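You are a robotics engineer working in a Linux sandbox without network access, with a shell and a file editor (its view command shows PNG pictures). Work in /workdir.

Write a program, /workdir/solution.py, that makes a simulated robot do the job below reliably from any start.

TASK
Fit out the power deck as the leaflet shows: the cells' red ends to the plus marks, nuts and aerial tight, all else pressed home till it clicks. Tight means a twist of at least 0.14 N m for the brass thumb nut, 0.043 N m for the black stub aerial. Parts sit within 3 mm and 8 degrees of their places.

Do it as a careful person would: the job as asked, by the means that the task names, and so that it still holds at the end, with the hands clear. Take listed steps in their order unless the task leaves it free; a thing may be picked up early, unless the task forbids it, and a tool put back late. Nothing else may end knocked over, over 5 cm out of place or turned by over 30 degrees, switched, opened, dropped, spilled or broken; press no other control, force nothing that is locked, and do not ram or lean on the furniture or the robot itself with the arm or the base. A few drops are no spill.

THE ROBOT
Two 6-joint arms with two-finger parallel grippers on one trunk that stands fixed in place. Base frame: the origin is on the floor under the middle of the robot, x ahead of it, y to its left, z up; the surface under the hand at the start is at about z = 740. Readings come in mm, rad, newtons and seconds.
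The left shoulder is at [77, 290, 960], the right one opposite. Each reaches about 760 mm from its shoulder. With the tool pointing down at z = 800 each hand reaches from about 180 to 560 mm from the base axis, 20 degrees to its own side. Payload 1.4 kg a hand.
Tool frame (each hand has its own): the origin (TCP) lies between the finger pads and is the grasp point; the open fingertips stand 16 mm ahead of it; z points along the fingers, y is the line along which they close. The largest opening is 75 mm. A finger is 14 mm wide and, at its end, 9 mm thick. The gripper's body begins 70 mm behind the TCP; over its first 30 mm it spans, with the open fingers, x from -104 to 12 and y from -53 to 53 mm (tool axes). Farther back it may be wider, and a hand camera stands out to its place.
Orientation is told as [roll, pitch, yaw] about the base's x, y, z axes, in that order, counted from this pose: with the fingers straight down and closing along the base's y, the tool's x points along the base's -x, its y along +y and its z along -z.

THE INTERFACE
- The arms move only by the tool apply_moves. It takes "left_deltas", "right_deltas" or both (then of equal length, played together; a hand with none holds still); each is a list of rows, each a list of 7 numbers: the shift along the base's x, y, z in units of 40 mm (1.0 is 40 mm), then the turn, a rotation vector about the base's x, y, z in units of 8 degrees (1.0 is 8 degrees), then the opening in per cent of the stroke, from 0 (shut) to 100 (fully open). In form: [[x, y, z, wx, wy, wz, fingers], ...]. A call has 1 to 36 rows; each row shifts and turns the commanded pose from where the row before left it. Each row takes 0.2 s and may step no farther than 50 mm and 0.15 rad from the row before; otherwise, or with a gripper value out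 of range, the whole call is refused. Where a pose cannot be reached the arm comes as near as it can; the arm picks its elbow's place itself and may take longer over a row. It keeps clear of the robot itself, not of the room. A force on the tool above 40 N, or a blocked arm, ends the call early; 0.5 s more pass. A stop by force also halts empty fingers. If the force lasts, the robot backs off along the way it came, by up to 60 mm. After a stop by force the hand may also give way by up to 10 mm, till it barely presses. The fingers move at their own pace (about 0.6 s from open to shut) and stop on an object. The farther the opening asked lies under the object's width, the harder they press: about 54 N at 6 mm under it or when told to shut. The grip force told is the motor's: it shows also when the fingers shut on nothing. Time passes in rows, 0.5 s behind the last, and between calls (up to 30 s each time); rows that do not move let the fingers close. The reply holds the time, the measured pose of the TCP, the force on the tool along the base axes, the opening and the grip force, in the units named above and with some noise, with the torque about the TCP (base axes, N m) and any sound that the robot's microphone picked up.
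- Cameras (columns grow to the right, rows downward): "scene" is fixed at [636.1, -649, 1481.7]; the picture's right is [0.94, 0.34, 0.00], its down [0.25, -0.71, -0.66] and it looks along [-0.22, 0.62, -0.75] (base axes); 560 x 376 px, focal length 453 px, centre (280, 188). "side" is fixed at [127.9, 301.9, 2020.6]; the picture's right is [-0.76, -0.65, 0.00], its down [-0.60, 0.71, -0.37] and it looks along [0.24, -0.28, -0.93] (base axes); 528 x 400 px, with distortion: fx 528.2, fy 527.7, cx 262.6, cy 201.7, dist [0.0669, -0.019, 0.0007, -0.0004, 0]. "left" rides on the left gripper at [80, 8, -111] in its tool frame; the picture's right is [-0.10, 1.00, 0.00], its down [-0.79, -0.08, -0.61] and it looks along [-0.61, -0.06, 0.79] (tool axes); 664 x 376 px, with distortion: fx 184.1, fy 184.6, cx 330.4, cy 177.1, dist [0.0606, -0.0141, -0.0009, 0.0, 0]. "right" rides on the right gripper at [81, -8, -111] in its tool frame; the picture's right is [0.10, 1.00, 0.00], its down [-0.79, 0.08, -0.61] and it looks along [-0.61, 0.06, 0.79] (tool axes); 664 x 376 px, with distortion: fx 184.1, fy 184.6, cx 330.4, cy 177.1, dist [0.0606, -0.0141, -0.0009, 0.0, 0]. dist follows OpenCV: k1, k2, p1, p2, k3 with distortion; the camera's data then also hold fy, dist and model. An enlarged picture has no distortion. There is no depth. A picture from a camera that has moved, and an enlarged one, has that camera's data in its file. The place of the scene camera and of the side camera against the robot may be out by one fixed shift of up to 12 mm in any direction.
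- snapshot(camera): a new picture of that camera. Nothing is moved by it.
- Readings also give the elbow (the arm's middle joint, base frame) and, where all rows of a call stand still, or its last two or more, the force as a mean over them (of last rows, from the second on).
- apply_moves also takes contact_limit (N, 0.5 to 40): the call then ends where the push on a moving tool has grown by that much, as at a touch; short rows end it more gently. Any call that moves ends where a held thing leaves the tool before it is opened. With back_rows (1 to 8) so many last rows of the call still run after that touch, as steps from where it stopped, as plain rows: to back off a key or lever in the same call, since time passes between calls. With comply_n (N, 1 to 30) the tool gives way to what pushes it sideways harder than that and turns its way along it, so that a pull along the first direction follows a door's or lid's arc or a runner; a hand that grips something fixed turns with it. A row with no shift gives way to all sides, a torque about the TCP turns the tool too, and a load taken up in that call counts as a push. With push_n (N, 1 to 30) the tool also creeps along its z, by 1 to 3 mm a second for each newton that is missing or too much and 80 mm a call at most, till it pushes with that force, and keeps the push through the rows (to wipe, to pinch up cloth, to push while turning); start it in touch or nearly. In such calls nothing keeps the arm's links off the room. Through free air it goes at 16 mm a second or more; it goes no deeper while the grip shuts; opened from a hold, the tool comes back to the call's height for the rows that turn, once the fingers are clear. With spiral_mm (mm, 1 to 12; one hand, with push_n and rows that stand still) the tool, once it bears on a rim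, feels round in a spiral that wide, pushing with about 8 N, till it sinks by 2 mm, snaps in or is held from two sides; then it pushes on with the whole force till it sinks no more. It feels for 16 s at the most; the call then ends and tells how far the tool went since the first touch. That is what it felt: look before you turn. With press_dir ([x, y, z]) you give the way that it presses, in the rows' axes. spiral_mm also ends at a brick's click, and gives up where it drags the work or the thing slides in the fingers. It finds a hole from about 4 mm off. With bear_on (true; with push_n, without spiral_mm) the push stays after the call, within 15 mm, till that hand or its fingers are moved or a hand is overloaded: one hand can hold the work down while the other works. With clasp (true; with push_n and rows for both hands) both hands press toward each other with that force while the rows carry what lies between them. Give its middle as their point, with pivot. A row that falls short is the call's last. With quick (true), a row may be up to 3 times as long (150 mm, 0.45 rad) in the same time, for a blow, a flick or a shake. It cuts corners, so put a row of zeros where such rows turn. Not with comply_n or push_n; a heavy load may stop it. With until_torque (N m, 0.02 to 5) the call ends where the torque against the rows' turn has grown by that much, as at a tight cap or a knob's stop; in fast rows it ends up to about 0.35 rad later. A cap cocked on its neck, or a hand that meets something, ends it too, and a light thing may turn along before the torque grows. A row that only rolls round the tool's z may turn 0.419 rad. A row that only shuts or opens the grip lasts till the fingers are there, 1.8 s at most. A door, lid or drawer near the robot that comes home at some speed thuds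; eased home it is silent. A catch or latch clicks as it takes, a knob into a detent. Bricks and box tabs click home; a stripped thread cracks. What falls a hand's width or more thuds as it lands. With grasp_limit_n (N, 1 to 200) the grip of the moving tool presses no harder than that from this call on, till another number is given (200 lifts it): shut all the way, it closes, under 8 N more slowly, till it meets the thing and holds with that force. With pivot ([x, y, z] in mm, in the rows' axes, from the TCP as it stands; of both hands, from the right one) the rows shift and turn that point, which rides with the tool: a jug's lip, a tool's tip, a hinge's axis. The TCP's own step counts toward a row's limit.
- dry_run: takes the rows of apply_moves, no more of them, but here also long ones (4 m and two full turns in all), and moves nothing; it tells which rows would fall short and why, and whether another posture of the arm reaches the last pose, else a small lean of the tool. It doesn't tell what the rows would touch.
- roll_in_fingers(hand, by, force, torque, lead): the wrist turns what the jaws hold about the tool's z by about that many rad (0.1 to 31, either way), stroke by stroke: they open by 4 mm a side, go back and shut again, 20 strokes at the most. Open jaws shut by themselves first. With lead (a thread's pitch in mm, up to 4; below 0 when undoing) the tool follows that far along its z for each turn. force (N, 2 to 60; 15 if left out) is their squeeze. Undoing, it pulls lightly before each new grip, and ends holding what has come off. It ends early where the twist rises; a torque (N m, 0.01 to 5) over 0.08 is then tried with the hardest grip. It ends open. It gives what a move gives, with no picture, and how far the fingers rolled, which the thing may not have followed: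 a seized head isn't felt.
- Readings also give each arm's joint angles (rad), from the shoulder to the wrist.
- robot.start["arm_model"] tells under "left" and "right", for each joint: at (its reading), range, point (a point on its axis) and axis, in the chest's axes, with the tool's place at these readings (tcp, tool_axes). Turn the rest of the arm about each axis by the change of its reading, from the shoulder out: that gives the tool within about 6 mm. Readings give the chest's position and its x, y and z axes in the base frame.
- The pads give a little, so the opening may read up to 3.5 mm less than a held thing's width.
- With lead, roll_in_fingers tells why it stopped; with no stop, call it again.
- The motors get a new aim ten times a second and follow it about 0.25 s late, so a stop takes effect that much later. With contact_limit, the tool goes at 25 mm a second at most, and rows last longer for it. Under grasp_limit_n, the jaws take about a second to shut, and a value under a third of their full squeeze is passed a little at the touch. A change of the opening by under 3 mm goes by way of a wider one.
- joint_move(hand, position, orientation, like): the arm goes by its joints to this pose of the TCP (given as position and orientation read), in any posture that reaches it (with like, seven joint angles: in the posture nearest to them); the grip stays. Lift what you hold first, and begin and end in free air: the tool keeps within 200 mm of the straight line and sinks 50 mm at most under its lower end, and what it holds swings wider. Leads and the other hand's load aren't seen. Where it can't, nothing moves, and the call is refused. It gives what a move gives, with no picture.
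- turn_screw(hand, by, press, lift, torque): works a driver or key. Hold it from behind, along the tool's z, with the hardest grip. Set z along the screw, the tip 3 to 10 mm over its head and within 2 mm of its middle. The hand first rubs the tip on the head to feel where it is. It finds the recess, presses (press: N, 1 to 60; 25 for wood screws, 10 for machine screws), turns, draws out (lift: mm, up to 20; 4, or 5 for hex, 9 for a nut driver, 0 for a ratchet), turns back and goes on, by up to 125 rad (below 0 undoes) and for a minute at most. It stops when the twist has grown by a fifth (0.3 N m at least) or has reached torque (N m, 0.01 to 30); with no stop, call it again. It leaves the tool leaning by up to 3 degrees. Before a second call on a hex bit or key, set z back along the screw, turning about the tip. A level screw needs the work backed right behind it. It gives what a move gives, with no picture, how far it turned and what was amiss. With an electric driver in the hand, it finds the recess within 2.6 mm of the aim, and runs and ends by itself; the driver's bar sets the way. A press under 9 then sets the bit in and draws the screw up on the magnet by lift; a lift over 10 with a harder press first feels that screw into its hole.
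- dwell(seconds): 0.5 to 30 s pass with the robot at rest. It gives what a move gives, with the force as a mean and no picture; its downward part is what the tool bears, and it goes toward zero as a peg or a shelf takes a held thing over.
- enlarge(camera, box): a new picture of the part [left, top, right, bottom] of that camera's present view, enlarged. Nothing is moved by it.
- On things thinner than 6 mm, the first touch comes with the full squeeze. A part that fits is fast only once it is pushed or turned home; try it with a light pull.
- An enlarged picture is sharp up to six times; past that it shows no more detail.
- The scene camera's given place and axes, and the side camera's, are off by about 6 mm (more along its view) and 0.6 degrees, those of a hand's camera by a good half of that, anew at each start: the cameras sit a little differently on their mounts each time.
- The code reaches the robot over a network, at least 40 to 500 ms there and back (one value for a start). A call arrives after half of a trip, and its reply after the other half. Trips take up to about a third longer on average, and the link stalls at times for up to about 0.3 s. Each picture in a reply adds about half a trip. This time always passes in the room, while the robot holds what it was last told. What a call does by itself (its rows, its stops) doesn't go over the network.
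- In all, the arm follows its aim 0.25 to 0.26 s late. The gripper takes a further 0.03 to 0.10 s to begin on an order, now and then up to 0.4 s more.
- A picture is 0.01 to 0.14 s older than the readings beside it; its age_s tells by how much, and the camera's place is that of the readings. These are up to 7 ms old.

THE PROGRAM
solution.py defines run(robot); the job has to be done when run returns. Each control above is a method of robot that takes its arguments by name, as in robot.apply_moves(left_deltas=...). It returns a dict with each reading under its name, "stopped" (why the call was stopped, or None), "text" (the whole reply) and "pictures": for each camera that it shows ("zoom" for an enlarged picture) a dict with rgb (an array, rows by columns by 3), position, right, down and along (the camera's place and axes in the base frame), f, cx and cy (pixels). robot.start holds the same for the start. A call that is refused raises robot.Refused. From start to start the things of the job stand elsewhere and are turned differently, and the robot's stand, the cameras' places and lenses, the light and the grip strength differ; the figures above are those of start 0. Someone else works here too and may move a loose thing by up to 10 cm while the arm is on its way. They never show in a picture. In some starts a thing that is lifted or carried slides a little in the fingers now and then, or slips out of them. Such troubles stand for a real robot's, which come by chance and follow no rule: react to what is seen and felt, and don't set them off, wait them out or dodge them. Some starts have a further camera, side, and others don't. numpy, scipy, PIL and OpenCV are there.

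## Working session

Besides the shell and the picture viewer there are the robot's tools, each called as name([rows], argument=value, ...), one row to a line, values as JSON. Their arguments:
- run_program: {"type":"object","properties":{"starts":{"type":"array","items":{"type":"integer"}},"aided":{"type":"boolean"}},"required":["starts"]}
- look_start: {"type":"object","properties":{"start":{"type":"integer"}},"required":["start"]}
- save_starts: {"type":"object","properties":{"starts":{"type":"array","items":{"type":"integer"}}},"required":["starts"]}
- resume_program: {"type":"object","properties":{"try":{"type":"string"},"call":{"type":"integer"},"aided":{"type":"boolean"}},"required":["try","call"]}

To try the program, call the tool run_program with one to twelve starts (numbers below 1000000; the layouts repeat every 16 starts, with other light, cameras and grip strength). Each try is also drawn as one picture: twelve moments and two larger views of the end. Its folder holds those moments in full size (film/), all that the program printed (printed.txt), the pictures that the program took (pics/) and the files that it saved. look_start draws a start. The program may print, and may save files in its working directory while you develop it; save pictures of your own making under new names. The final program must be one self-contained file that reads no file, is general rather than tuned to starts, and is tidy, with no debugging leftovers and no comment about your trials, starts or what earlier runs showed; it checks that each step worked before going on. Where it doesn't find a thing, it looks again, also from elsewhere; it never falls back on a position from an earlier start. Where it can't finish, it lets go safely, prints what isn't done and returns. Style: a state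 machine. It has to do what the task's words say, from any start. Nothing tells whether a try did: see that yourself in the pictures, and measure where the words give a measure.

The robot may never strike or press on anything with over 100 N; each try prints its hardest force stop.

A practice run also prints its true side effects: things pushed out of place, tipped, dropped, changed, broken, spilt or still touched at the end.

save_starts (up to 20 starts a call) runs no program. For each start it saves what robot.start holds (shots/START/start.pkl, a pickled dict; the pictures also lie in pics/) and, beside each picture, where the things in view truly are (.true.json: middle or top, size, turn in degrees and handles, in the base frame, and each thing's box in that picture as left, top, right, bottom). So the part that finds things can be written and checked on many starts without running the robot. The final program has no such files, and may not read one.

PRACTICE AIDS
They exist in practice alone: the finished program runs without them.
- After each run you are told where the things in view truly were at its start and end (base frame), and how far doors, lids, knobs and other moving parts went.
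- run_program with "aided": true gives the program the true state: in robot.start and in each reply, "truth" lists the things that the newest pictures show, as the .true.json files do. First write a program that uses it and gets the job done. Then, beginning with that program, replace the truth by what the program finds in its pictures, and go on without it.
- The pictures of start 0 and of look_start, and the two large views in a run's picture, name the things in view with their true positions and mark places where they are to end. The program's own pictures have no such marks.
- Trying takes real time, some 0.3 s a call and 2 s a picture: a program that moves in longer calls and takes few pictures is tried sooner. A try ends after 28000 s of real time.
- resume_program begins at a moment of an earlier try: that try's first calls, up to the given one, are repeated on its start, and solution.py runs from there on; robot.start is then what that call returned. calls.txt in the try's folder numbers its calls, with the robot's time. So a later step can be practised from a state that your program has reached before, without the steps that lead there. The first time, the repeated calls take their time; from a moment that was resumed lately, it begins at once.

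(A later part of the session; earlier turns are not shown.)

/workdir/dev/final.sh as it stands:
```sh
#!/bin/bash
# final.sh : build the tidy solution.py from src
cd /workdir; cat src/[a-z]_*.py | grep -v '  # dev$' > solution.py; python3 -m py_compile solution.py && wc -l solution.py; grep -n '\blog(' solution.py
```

```bash
cd /workdir; sed -n 330,900p src/k_job.py
```

```text
    def plan(self):
        """Decide which hand takes the part, how, and where to."""
        part, thing = self.part, self.thing
        part.tries += 1
        if part.tries > MOST_TRIES:
            return self.give_up(f'the {part.kind.name} would not go in')
        thing.pose = shifted(thing.pose, [0, 0, max(0, TABLE_Z - thing.kind.lowest(thing.pose))])
        for least_room in (0.3, -1.5, -6):
            move = self.planner(thing, least_room).fetching()
            if move.hand:
                self.move = move
                m = self.move; log('plan', part.kind.name, m.hand.side, 'tilt', m.grasp.tilt / DEG, 'cost', m.cost, 'seat', m.seat and m.seat.pose[:3, 3], 'width', m.grasp.width, untwist(inv(m.grasp.tool))[:3], least_room, 'rank', m.rank, 'up', thing.pose[2, :3], 'rough' * m.grasp.rough)  # dev
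                return self.approach
        log('no plan', part.kind.name, untwist(self.thing.pose))  # dev
        part.tries += 2
        return self.look_again

    def look_again(self):
        """Have a look at the part from another side, and allow for any way in which it may lie."""
        part = self.part
        part.slant, part.seen_twice = 0.6 if part.slant <= 0 else -0.6, True
        self.widen_search(part.kind)
        return self.choose

    def approach(self):
        """Bring the open fingers near the part and measure it from there."""
        bench, move, hand, thing = self.bench, self.move, self.move.hand, self.thing
        hand.opening = move.grasp.opening
        planned = move.start @ move.grasp.tool
        self.travel(hand, planned @ STANDOFF)
        view = bench.view(hand, thing.middle, 70 + 2 * thing.kind.radius)
        others = [other.blocker(view.camera) for other in bench.screens(thing, view.camera[:3, 3])]
        match = Match(view, Thing(thing.kind, move.start), others, search=True)
        log('close', match.agreement, match.fit.score, difference(move.start, match.thing.pose) / [1, 1, 1, DEG, DEG, DEG], 'lowest', thing.kind.lowest(match.thing.pose) - TABLE_Z)  # dev
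        rival = view.rival(thing, match, others)
        if rival:
            thing.pose, thing.runners_up = rival.thing.settled().pose, []
            return self.plan
        if match.agreement < 0.35:
            self.part.mishaps.append((hand, planned))
            bench.doubted.append(thing)
            thing.quality *= 0.7
        if match.agreement < (0.35 if self.part.seen_twice else 0.6):
            return self.look_again
        thing.pose = move.start = match.thing.settled().pose
        thing.runners_up = []
        if self.seat_at(thing.pose) and self.part.pushes < 3:
            move.seat, move.goal = self.seat_at(thing.pose)
            self.part.placed = True
            bench.things.remove(thing)
            return self.inspect
        target, obstacles = thing.pose @ move.grasp.tool, bench.obstacles(without=thing)
        room, planned_room = (obstacles.clearance(gripper(hand.opening), tool)[0] for tool in (target, planned))
        reachable = all(hand.model.margin(shifted(target, [0, 0, rise])) > 0 for rise in (0, 30))
        return self.pick if reachable and room > min(0, planned_room) - 1.5 else self.plan

    def pick(self):
        """Close the fingers on the part and lift it."""
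        move, hand, grasp, part = self.move, self.move.hand, self.move.grasp, self.part
        target = move.start @ grasp.tool
        foot = part.kind.lowest(move.start)
        spare = apply(target, gripper(grasp.opening).corners)[:, 2].min() - foot
        by_touch = spare < 3 and foot < TABLE_Z + 5
        hand.settle(target @ pose([0, 0, -14]), within=0.8)
        met = hand.advance(shifted(target, [0, 0, 2 * by_touch]), target[:3, 2], 4)
        if by_touch and not met:
            met = hand.advance(shifted(target, [0, 0, -spare - 3]))
        if met:
            hand.line(shifted(hand.tool, [0, 0, 0.5]))
        miss = apply(inv(target), hand.tool[:3, 3])
        if miss[2] > -4:
            hand.grip(0)
        log('pick', 'miss', miss, 'touch', by_touch, met, 'gap', hand.gap, hand.force)  # dev
        if not grasp.fits(hand.gap, strictly=move.seat is not None and part.misgrips < 2):
            part.mishaps.append((hand, target))
            part.misgrips += 1
            hand.grip(grasp.opening)
            hand.line(target @ STANDOFF)
            return self.look_again
        hand.held = Load(part.kind, shifted(inv(grasp.held), -miss * [1, 0, not met]), grasp.width)
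        if grasp.rough:
            hand.held.width, hand.held.replans = hand.gap + 1, MOST_REPLANS
        self.bench.things.remove(self.thing)
        part.pushes, part.misgrips, part.felt_rise = 0, 0, None
        part.stood_pull = part.in_review = part.seen_twice = False
        if self.seat_at(move.start, 2) and not self.comes_free(move.start[:3, 3]):
            move.seat, move.goal = self.seat_at(move.start, 2)
            part.placed = part.stood_pull = True
            return self.press
        hand.shift([0, 0, 25])
        return self.carry

    def carry(self):
        move, hand, part = self.move, self.move.hand, self.part
        if move.stroke:
            return self.pivot
        if move.seat is None:
            self.travel(hand, self.tool_for([0, 0, 18]))
            return self.put_down
        part.misses, part.probe, part.clicks_before = [], np.zeros(2), self.ear.clicks
        self.travel(hand, self.tool_for(self.bench.beside(move.seat) + [0, 0, part.kind.entry + 14]))
        return self.gauge if part.kind.thread else self.align

    def replan(self):
        """Decide anew what to do with the part in the hand, as it now lies between the fingers."""
        hand, load, part = self.move.hand, self.move.hand.held, self.part
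        planner = self.planner(Thing(load.kind, hand.tool @ load.pose), -1.8)
        pick = Move(0.0, hand, Grasp(inv(load.pose), inv(load.pose), load.width, round(load.width + 7), load.tilt, 0.0))
        part.tries += 0.5
        load.replans += 1
        move = Move(math.inf)
        if load.replans <= MOST_REPLANS and part.tries < MOST_TRIES and not self.failure:
            move = planner.carrying_on(pick)
        move = move if move.hand else planner.riddance(pick)
        if not move.hand:
            return self.set_down
        log('replan', 'tilt', move.grasp.tilt / DEG, 'cost', move.cost, move.seat and move.seat.pose[:3, 3], bool(move.stroke))  # dev
        self.move = move
        return self.carry

    def pivot(self):
        """Stand a fuse up between the fingers: hold it lightly and push its blades against a wall."""
        hand, load, stroke = self.move.hand, self.move.hand.held, self.move.stroke
        out, along = stroke.wall[:3, :2].T
        self.travel(hand, shifted(stroke.tools[0], 5 * out + [0, 0, 12]))
        self.measure_held(2)
        if self.has_slid():
            return self.replan
        before = inv(load.pose)
        stroke = Stroke(stroke.wall, stroke.lean, before)
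        log('pivot', 'wall', apply(inv(self.bench.deck), stroke.wall[:3, 3]), 'lean', stroke.lean / DEG, 'slant', slant_of(before) / DEG, 'by', stroke.angle / DEG, 'hinge', hinge(before), apply(load.pose, hinge(before)))  # dev
        hand.settle(shifted(stroke.tools[0], 2 * out), within=0.8)
        hand.grip(0, squeeze=PIVOT_GRIP)
        arc = np.array([tool[:3, 3] for tool in stroke.tools])
        for _ in range(24):
            here = hand.tool[:3, 3]
            short = (here - arc[-1]) @ out
            rise = np.interp(1.2 - here @ out, -arc @ out, arc[:, 2]) - here[2]
            log('   stroke', 'short', short, 'rise', rise, 'F', hand.force @ stroke.wall[:3, :3], 'lag', hand.lag[:3] @ stroke.wall[:3, :3], hand.gap, hand.squeeze)  # dev
            if short < -0.5 or hand.lag[:3] @ out < -20:
                break
            hand.shift(-out * min(2, short + 1.5) + 0.4 * along * ((arc[0] - here) @ along) + [0, 0, 0.8 * rise])
        done = np.interp(-here @ out, -arc @ out, np.linspace(0, stroke.angle, len(arc)))
        hand.line(shifted(hand.tool, 5 * out + [0, 0, 2]))
        hand.grip(0)
        self.measure_held(1.5, guesses=[inv(pivoted(before, done + more * DEG)) for more in range(-14, 9, 4)])
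        log('   now slant', slant_of(inv(load.pose)) / DEG, 'tip', load.pose[:3, 3], 'tilt', math.acos((hand.tool @ load.pose)[2, 2]) / DEG)  # dev
        return self.replan

    def put_down(self):
        """Put the part on the table, to take it up again in a better grip."""
        hand = self.move.hand
        self.measure_held(2)
        hand.line(self.tool_for([0, 0, 6]))
        return self.set_down

    def set_down(self):
        """Lower the part till it touches something, and let it go."""
        hand = self.move.hand
        thing = Thing(hand.held.kind, hand.tool @ hand.held.pose)
        hand.advance(shifted(hand.tool, [0, 0, TABLE_Z - 5 - thing.kind.lowest(thing.pose)]))
        thing.pose = hand.tool @ hand.held.pose
        log('down', thing.kind.lowest(thing.pose) - TABLE_Z)  # dev
        self.let_go(thing, 2)
        self.bench.things.append(thing)
        self.widen_search(thing.kind)
        self.part.puts.append(self.move.rank)
        return self.choose

    # ----- states that fit a part -----

    def gauge(self):
        """Touch down beside the stud, to learn how far the part stands out of the fingers."""
        hand, part = self.move.hand, self.part
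        beside = self.bench.beside(self.move.seat)
        self.measure_held(2, 8 * DOWN)
        if self.has_slid():
            return self.replan
        hand.settle(self.tool_for(beside + [0, 0, part.kind.entry + 3]), within=1.0)
        hand.advance(self.tool_for(beside + 7 * DOWN), step=2.5)
        hand.bear(4.5)
        self.measure_held(1, 5 * DOWN)
        if hand.force[2] > 2.5 and abs(self.offset()[2]) < 5.5:
            self.gauge_at(0)
        hand.line(self.tool_for(beside + [0, 0, part.kind.entry + 5]))
        if hand.held.gauged:
            hand.settle(self.tool_for([0, 0, part.kind.entry + 5]), within=1.0)
        return self.align

    def align(self):
        """Bring the part squarely over its seat, by what the camera shows of both."""
        hand, kind = self.move.hand, self.part.kind
        above = [*self.part.probe, kind.entry + 5]
        for doubt in (2, 1, 1):
            self.measure_held(doubt, 8 * DOWN)
            if self.has_slid() or (kind.thread and not hand.held.gauged):
                return self.replan
            miss = self.offset() - [*above, 0, 0, 0]
            log('align', miss / [1, 1, 1, DEG, DEG, DEG], self.part.probe)  # dev
            if norm(miss[:2]) < 1.0 and abs(miss[2]) < 3 and norm(miss[3:]) < min(2 * DEG, 0.6 / kind.radius):
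                break
            hand.settle(self.tool_for(above), within=0.8)
        return self.insert

    def insert(self):
        """Lower the part into its guides."""
        hand, kind, pops = self.move.hand, self.part.kind, self.ear.pops
        if kind.thread:
            hand.grip(0, squeeze=kind.thread.starting_grip)
        hand.advance(self.tool_for([*self.part.probe, -2]), step=2.5)
        if kind.thread:
            hand.bear(4.5)
        else:
            for force, below in ((8, math.inf), (16, (kind.entry - 1) * kind.clicks)):
                if kind.caught < self.offset()[2] < below and not self.clicked:
                    hand.press(force)
        log('  at', self.offset()[:3] @ self.bench.deck[:3, :3], self.offset()[3:] @ self.bench.deck[:3, :3] / DEG, 'F', hand.force, 'lag', hand.lag[:3])  # dev
        if self.offset()[2] > kind.caught and not (self.ear.pops > pops if kind.thread else self.clicked):
            return self.feel
        self.part.placed = True
        hand.shift(-0.7 * hand.lag[:3] * [1, 1, 0])
        return self.start_thread if kind.thread else self.press

    def feel(self):
        """The part seems to have landed on the rim of its guides: note where, lift it, and choose where to try next."""
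        move, hand, part, kind = self.move, self.move.hand, self.part, self.part.kind
        self.measure_held(1, 5 * DOWN)
        if abs(self.offset()[2] - kind.entry) < 2 and not hand.held.gauged:
            self.gauge_at(kind.entry)
        part.misses.append(self.offset()[:2])
        touch = hand.tool
        if not self.comes_free(move.goal[:3, 3]):
            part.placed = True
            return self.start_thread if kind.thread else self.press
        if self.offset()[2] < kind.entry + 2.5:
            hand.shift([0, 0, kind.entry + 5 - self.offset()[2]])
        if len(part.misses) > 7:
            part.tries += 2
            part.mishaps.append((hand, touch))
            hand.held.replans = MOST_REPLANS
            return self.replan
        part.probe = next_probe(part.misses, move.goal[:3, 3] - hand.camera[:3, 3])
        hand.settle(self.tool_for([*part.probe, kind.entry + 5]), within=0.8)
        return self.align

    def press(self):
        """Push the part home, still holding it."""
        hand = self.move.hand
        if self.part.kind.clicks and (not self.clicked or self.offset()[2] > 3):
            hand.press(20)
        if hand.force[2] < 5:
            hand.bear(7)
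        log('  pressed', self.clicked, self.offset()[2], hand.force)  # dev
        return self.release

    def release(self):
        self.let_go(Thing(self.part.kind, self.move.goal), 2 * bool(self.part.kind.thread))
        return self.inspect

    def inspect(self):
        """Look at the part on its seat, and go on by what shows."""
        bench, move, part, kind = self.bench, self.move, self.part, self.part.kind
        view = bench.view(move.hand, apply(move.goal, kind.middle), 75 + 1.2 * kind.radius, deck_hides=False)
        covariance = np.linalg.inv(spread(np.eye(4), [0.5, 0.5, 2], 2))
        match = max((Match(view, Thing(kind, shifted(move.goal, [0, 0, rise]), covariance),
                           [(bench.assembly, inv(view.camera) @ bench.deck, -0.3)], search=True)
                     for rise in (0, 4)), key=lambda match: match.agreement)
        offset = difference(move.goal, match.thing.pose)
        log('  result', kind.name, match.agreement, offset[:3] @ bench.deck[:3, :3], offset[3:] / DEG, self.clicked or part.tight)  # dev
        there = match.agreement > 0.3 and norm(offset[:2]) < 2.5 and -3.5 < offset[2] < kind.entry + 3
        part.rise, tilt = offset[2] * there, norm(offset[3:5]) * there
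        if kind.thread:
            home = part.tight and part.rise < (7 if move.seat.on else 3)
        elif not kind.clicks:
            home = there and part.rise < 2 and tilt < 1.5 * DEG
        elif part.felt_rise is None:
            home = self.clicked and part.rise < 1.8 and tilt < 4 * DEG and not part.misses
        else:
            home = abs(part.felt_rise) < 3.3 and (self.clicked or (there and (part.stood_pull or part.in_review)))
        if home:
            return self.seated
        is_host = any(seat.on is move.seat for seat in bench.fitted)
        if not (there or is_host or (kind.clicks and self.clicked)):
            return self.lost
        part.pushes += 1
        if kind.thread:
            return self.screw if part.pushes < 5 else self.give_up(f'the {kind.name} would not tighten')
        if part.pushes < 3:
            return self.push_home
        if is_host or part.stood_pull or (part.pushes > 3 and there and part.rise < 1.8):
            return self.seated
        # With no click to go by, the part is gripped anew and tried with a pull.
        self.thing, part.placed, part.seen_twice = match.thing, False, True
        bench.things.append(self.thing)
        return self.plan

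    def push_home(self):
        """Press on top of the part with the shut fingers, and feel how high it then stands."""
        move, part = self.move, self.part
        cost, hand, tool = self.pressing_pose(move.goal)
        if cost == math.inf:
            return self.inspect
        log('  push pose', cost, tool[:3, 1])  # dev
        move.hand, hand.opening, clicks, pops = hand, 0, self.ear.clicks, self.ear.pops
        part.mishaps.append((hand, tool))
        self.travel(hand, shifted(tool, [0, 0, 12]))
        self.bench.view(hand, apply(tool, [0, 0, 16]), 110)
        hand.grip(0)
        hand.settle(shifted(tool, [0, 0, 4]), within=1.0)
        if hand.advance(shifted(tool, 8 * DOWN)):
            if self.ear.clicks == clicks:
                hand.press(23)
            hand.press(9)
        part.felt_rise = part.rise + hand.tool[2, 3] - tool[2, 3]
        log('  pushed', self.clicked, part.felt_rise, hand.force)  # dev
        hand.line(shifted(hand.tool, [0, 0, 14]))
        obstacles = self.bench.obstacles()
        hand.grip(next((gap for gap in (34, 20, 8) if obstacles.clearance(gripper(gap), hand.tool)[0] > 2), 0))
        if self.ear.pops > pops:
            part.in_review = part.stood_pull = False
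        return self.inspect

    def turning(self, hand, tool):
        """Poses of the tool round the seat's axis, counterclockwise, as far to both sides as the hand has room to go."""
        obstacles, shape = self.bench.obstacles(), gripper(round(self.part.kind.thread.width + 7))
        sides = []
        for sign in (-1, 1):
            tools = (turned_about(self.move.goal[:3, 3], rot_z(sign * 0.14 * k)) @ tool for k in range(sign > 0, 24))
            sides.append(list(itertools.takewhile(
                lambda other: hand.model.margin(other) > 0.08 and obstacles.clearance(shape, shifted(other, 2 * DOWN))[0] > 0.3, tools)))
        return sides[0][::-1] + sides[1]

    def start_thread(self):
        """Give the part its first turn while bearing on it, so that it stays on its stud."""
        hand = self.move.hand
        start = shifted(hand.tool, [*-self.offset()[:2], -1.5])
        tools = self.turning(hand, start)
        here = min(range(len(tools)), key=lambda k: apart(tools[k], start), default=0)
        log('  span', len(tools), here)  # dev
        hand.follow([hand.joints(tool) for tool in tools[here::-1]])
        log('  first', self.offset()[:3], hand.force, hand.torque)  # dev
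        return self.release

    def screw(self):
        """Run the part down its thread, stroke by stroke, till it resists."""
        move, kind = self.move, self.part.kind
        grips = [pose(move.goal[:3, 3] + [0, 0, kind.thread.height + 16], rot_z(yaw) @ TOOL_DOWN) for yaw in (0, 0.8, -0.8)]
        tools, hand = max(((self.turning(hand, grip), hand) for hand in self.able_hands for grip in grips),
                          key=lambda option: min(len(option[0]), 22) + 3 * (option[1] is move.hand))
        if len(tools) < 4:
            return self.give_up(f'there is no room to turn the {kind.name}')
        move.hand, hand.opening = hand, kind.thread.width + 7
        first = min(range(len(tools)), key=lambda k: abs(k - len(tools) / 2))
        self.straddle(tools[first])
        twists = []
        for stroke in range(math.ceil(55 / (0.14 * len(tools)))):
            if not self.wind_back(tools[1 if stroke else first:], STROKE_GRIP):
                break
            hand.follow([hand.joints(shifted(tool, 2 * DOWN)) for tool in tools[-2::-1]])
            twists.append(hand.twist)
            idle = min(np.median(twists), 0.08)
            log('  stroke', stroke, len(tools), 'twist %.3f' % hand.twist, 'T', hand.torque, 'F', hand.force, hand.lag[:3], hand.gap)  # dev
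            rolled_off = hand.gap < kind.thread.width - 4 or norm(hand.lag[:2]) > 4
            if rolled_off or hand.torque[2] > 0.14 or hand.twist > idle + 0.1:
                self.part.twist = self.tighten(tools, idle)
                if self.part.tight:
                    break
        return self.release

    def straddle(self, tool):
        """Bring the open fingers down round the part from above."""
        hand, kind = self.move.hand, self.part.kind
        self.travel(hand, shifted(tool, [0, 0, max(14, kind.top - kind.thread.height + 12)]))
        self.bench.view(hand, self.move.goal[:3, 3], 110)
        hand.settle(tool, within=1.0)

    def wind_back(self, tools, squeeze):
        """Open the fingers, turn them back and grip anew. Tells whether the part is between them."""
        hand, width = self.move.hand, self.part.kind.thread.width
        hand.grip(width + 7)
        hand.follow([hand.joints(tool) for tool in tools])
        if norm((hand.tool - tools[-1])[:2, 3]) > 5.5:
            # A finger has caught on something beside the part.
            log('  caught', hand.lag[:3])  # dev
            hand.line(shifted(hand.tool, [0, 0, 12]))
            self.straddle(tools[-1])
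        hand.grip(0, squeeze=squeeze)
        return abs(hand.gap - width) < 4

    def tighten(self, tools, idle):
        """Grip the part hard and turn it on in small steps. Tells what twist it took."""
        hand, thread, twists = self.move.hand, self.part.kind.thread, [0.0, 0.0]
        self.wind_back(tools[1:], thread.final_grip)
        for tool in tools[-2::-1]:
            hand.follow([hand.joints(shifted(tool, DOWN))])
            twists.append((hand.twist - idle + hand.torque[2] - 0.04) / 2)
            log('  tighten', 'twist %.3f' % hand.twist, twists[-1], 'T', hand.torque, 'F', hand.force)  # dev
            if min(twists[-2:]) > 1.7 * thread.tight + 0.045:
                break
        return sorted(twists)[-2]

    def seated(self):
        """Note the part as fitted. After a pop that no click has made good, its neighbours need another look."""
        bench, move, ear = self.bench, self.move, self.ear
        bench.set_fitted(move.seat, move.goal)
        outcome = f'tight at {self.part.twist:.2f} N m' if self.part.tight else 'clicked home' if self.clicked else 'in place'
        print(f'{move.seat.kind.name}: {outcome}')
        if move.seat.kind in (BOARD, NUT):
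            bench.measure_board(move.hand)
        if ear.popped_at is not None:
            self.suspects = sorted((seat for seat in bench.fitted if seat.kind.clicks and not (seat is move.seat and self.clicked)),
                                   key=lambda seat: norm((bench.goal(seat)[:3, 3] - ear.popped_at)[:2]))
        if self.clicks_owed <= 0 or not self.suspects or self.reviews == MOST_REVIEWS:
            self.suspects = []
            ear.pops -= self.clicks_owed
        self.part = ear.popped_at = None
        return self.review if self.suspects else self.choose

    def review(self):
        """Press a part that may have come loose once more."""
        seat = self.suspects.pop(0)
        self.reviews += 1
        self.part = Progress([seat], self.ear.clicks)
        self.part.placed, self.part.in_review, self.part.pushes = True, True, 1
        self.move = Move(0.0, self.move.hand, goal=self.bench.deck @ self.bench.fitted[seat], seat=seat)
        self.bench.set_fitted(seat, None)
        log('review', seat.kind.name)  # dev
        return self.push_home

    # ----- states for when something has gone wrong, and the end -----

    def lost(self):
        """Search for a part that has left the hand or its seat, outward from the hand."""
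        part = self.part
        part.placed = part.in_review = part.stood_pull = False
        part.felt_rise, part.twist, part.tries = None, 0.0, part.tries + 1
        self.widen_search(part.kind)
        self.focus, self.sought = np.r_[self.move.hand.tool[:2, 3], TABLE_Z], {part.kind: self.bench.loose_count(part.kind)}
        self.bench.seen[:], self.move = False, None
        return self.survey

    def recover(self, trouble):
        """Get clear after a stop or a slip, and take the work up again from how things now are."""
        self.troubles += 1
        print(f'trouble: {trouble}')
        log('TROUBLE', repr(trouble))  # dev
        if self.troubles > MOST_TROUBLES:
            return self.give_up(str(trouble)) if self.troubles < MOST_TROUBLES + 5 else None
        if self.failure and not self.bench:
            return None
        if self.part is None or self.move is None:
            return self.find_deck if self.bench is None else self.calibrate if self.sought is None else self.survey
        hand, load = self.move.hand, self.move.hand.held
        if self.part.placed:
            return self.release
        self.part.mishaps.append((hand, hand.tool))
        if not load and hand.opening < hand.gap - 1:
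            hand.grip(hand.gap + 7)
        raised = lifted(hand, hand.tool, 25, 0)
        if hand.model.margin(raised) > 0:
            hand.line(raised)
        if load:
            hand.grip(0)
            load.gauged = False
            self.measure_held(4)
            return self.replan
        return self.lost if isinstance(trouble, Slip) else self.choose

    def give_up(self, why):
        """Note why the job cannot be finished; the next state lets go of what is held."""
        self.failure = self.failure or why
        hand = self.move and self.move.hand
        return self.finish if not (hand and hand.held) else self.release if self.part.placed else self.replan

    def finish(self):
        """Take the hands clear of the work."""
        for hand in self.hands if self.bench else ():
            hand.swing(*route(hand, self.bench.obstacles(), hand.home))


def run(robot):
    job = Job(robot)
    state = job.find_deck
    while state:
        try:
            state = state()
        except Exception as trouble:
            state = functools.partial(job.recover, trouble)
    if job.empty_seats:
        print(f'Stopped: {job.failure}. Not fitted:', ', '.join(seat.kind.name for seat in job.empty_seats))
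    else:
        print('The power deck is fitted out.')
```

```bash
cd /workdir; dev/final.sh; python3 /tmp/lint.py; cp -r src old/src_030; cp solution.py old/solution_030.py; OPENBLAS_NUM_THREADS=1 timeout 200 python3 dev/fake.py 3 2>&1 | tail -25; cmp solution.py old/solution_030.py
```

```text
2975 solution.py
unused top run
undefined []
long lines 0 139
board: in place
thumb nut: tight at 0.34 N m
thumb nut: tight at 0.36 N m
cell: clicked home
cell: clicked home
clamp: clicked home
charger: clicked home
driver: clicked home
driver: clicked home
blue fuse: clicked home
red fuse: clicked home
relay: clicked home
receiver: clicked home
arming link: clicked home
aerial: tight at 0.13 N m
3 boar L8(0.7) nut R0(0.4) s30 nut L30(4.4)> nut L0(1.1) s30 cell L8(0.1) cell L0(1.1) clam R15(0.7) char R0(0.5) driv R0(0.3) driv R0(0.1) fuse R52(4.6) P115,-46/45/45 replan tilt 5.5 cost -2.3 [ -4.  -16.    1.7] False fuse R90(7.4)> fuse R41(4.0) P115,-46/45/41 replan tilt 2.0 cost -2.3 [-26.  -16.    1.7] False rela L0(0.2) rece L0(2.2) link R0(0.0) aeri R30(3.6)> aeri R0(0.1) s30 calls 568 rows 2698 t 1221 None 0 80s
```

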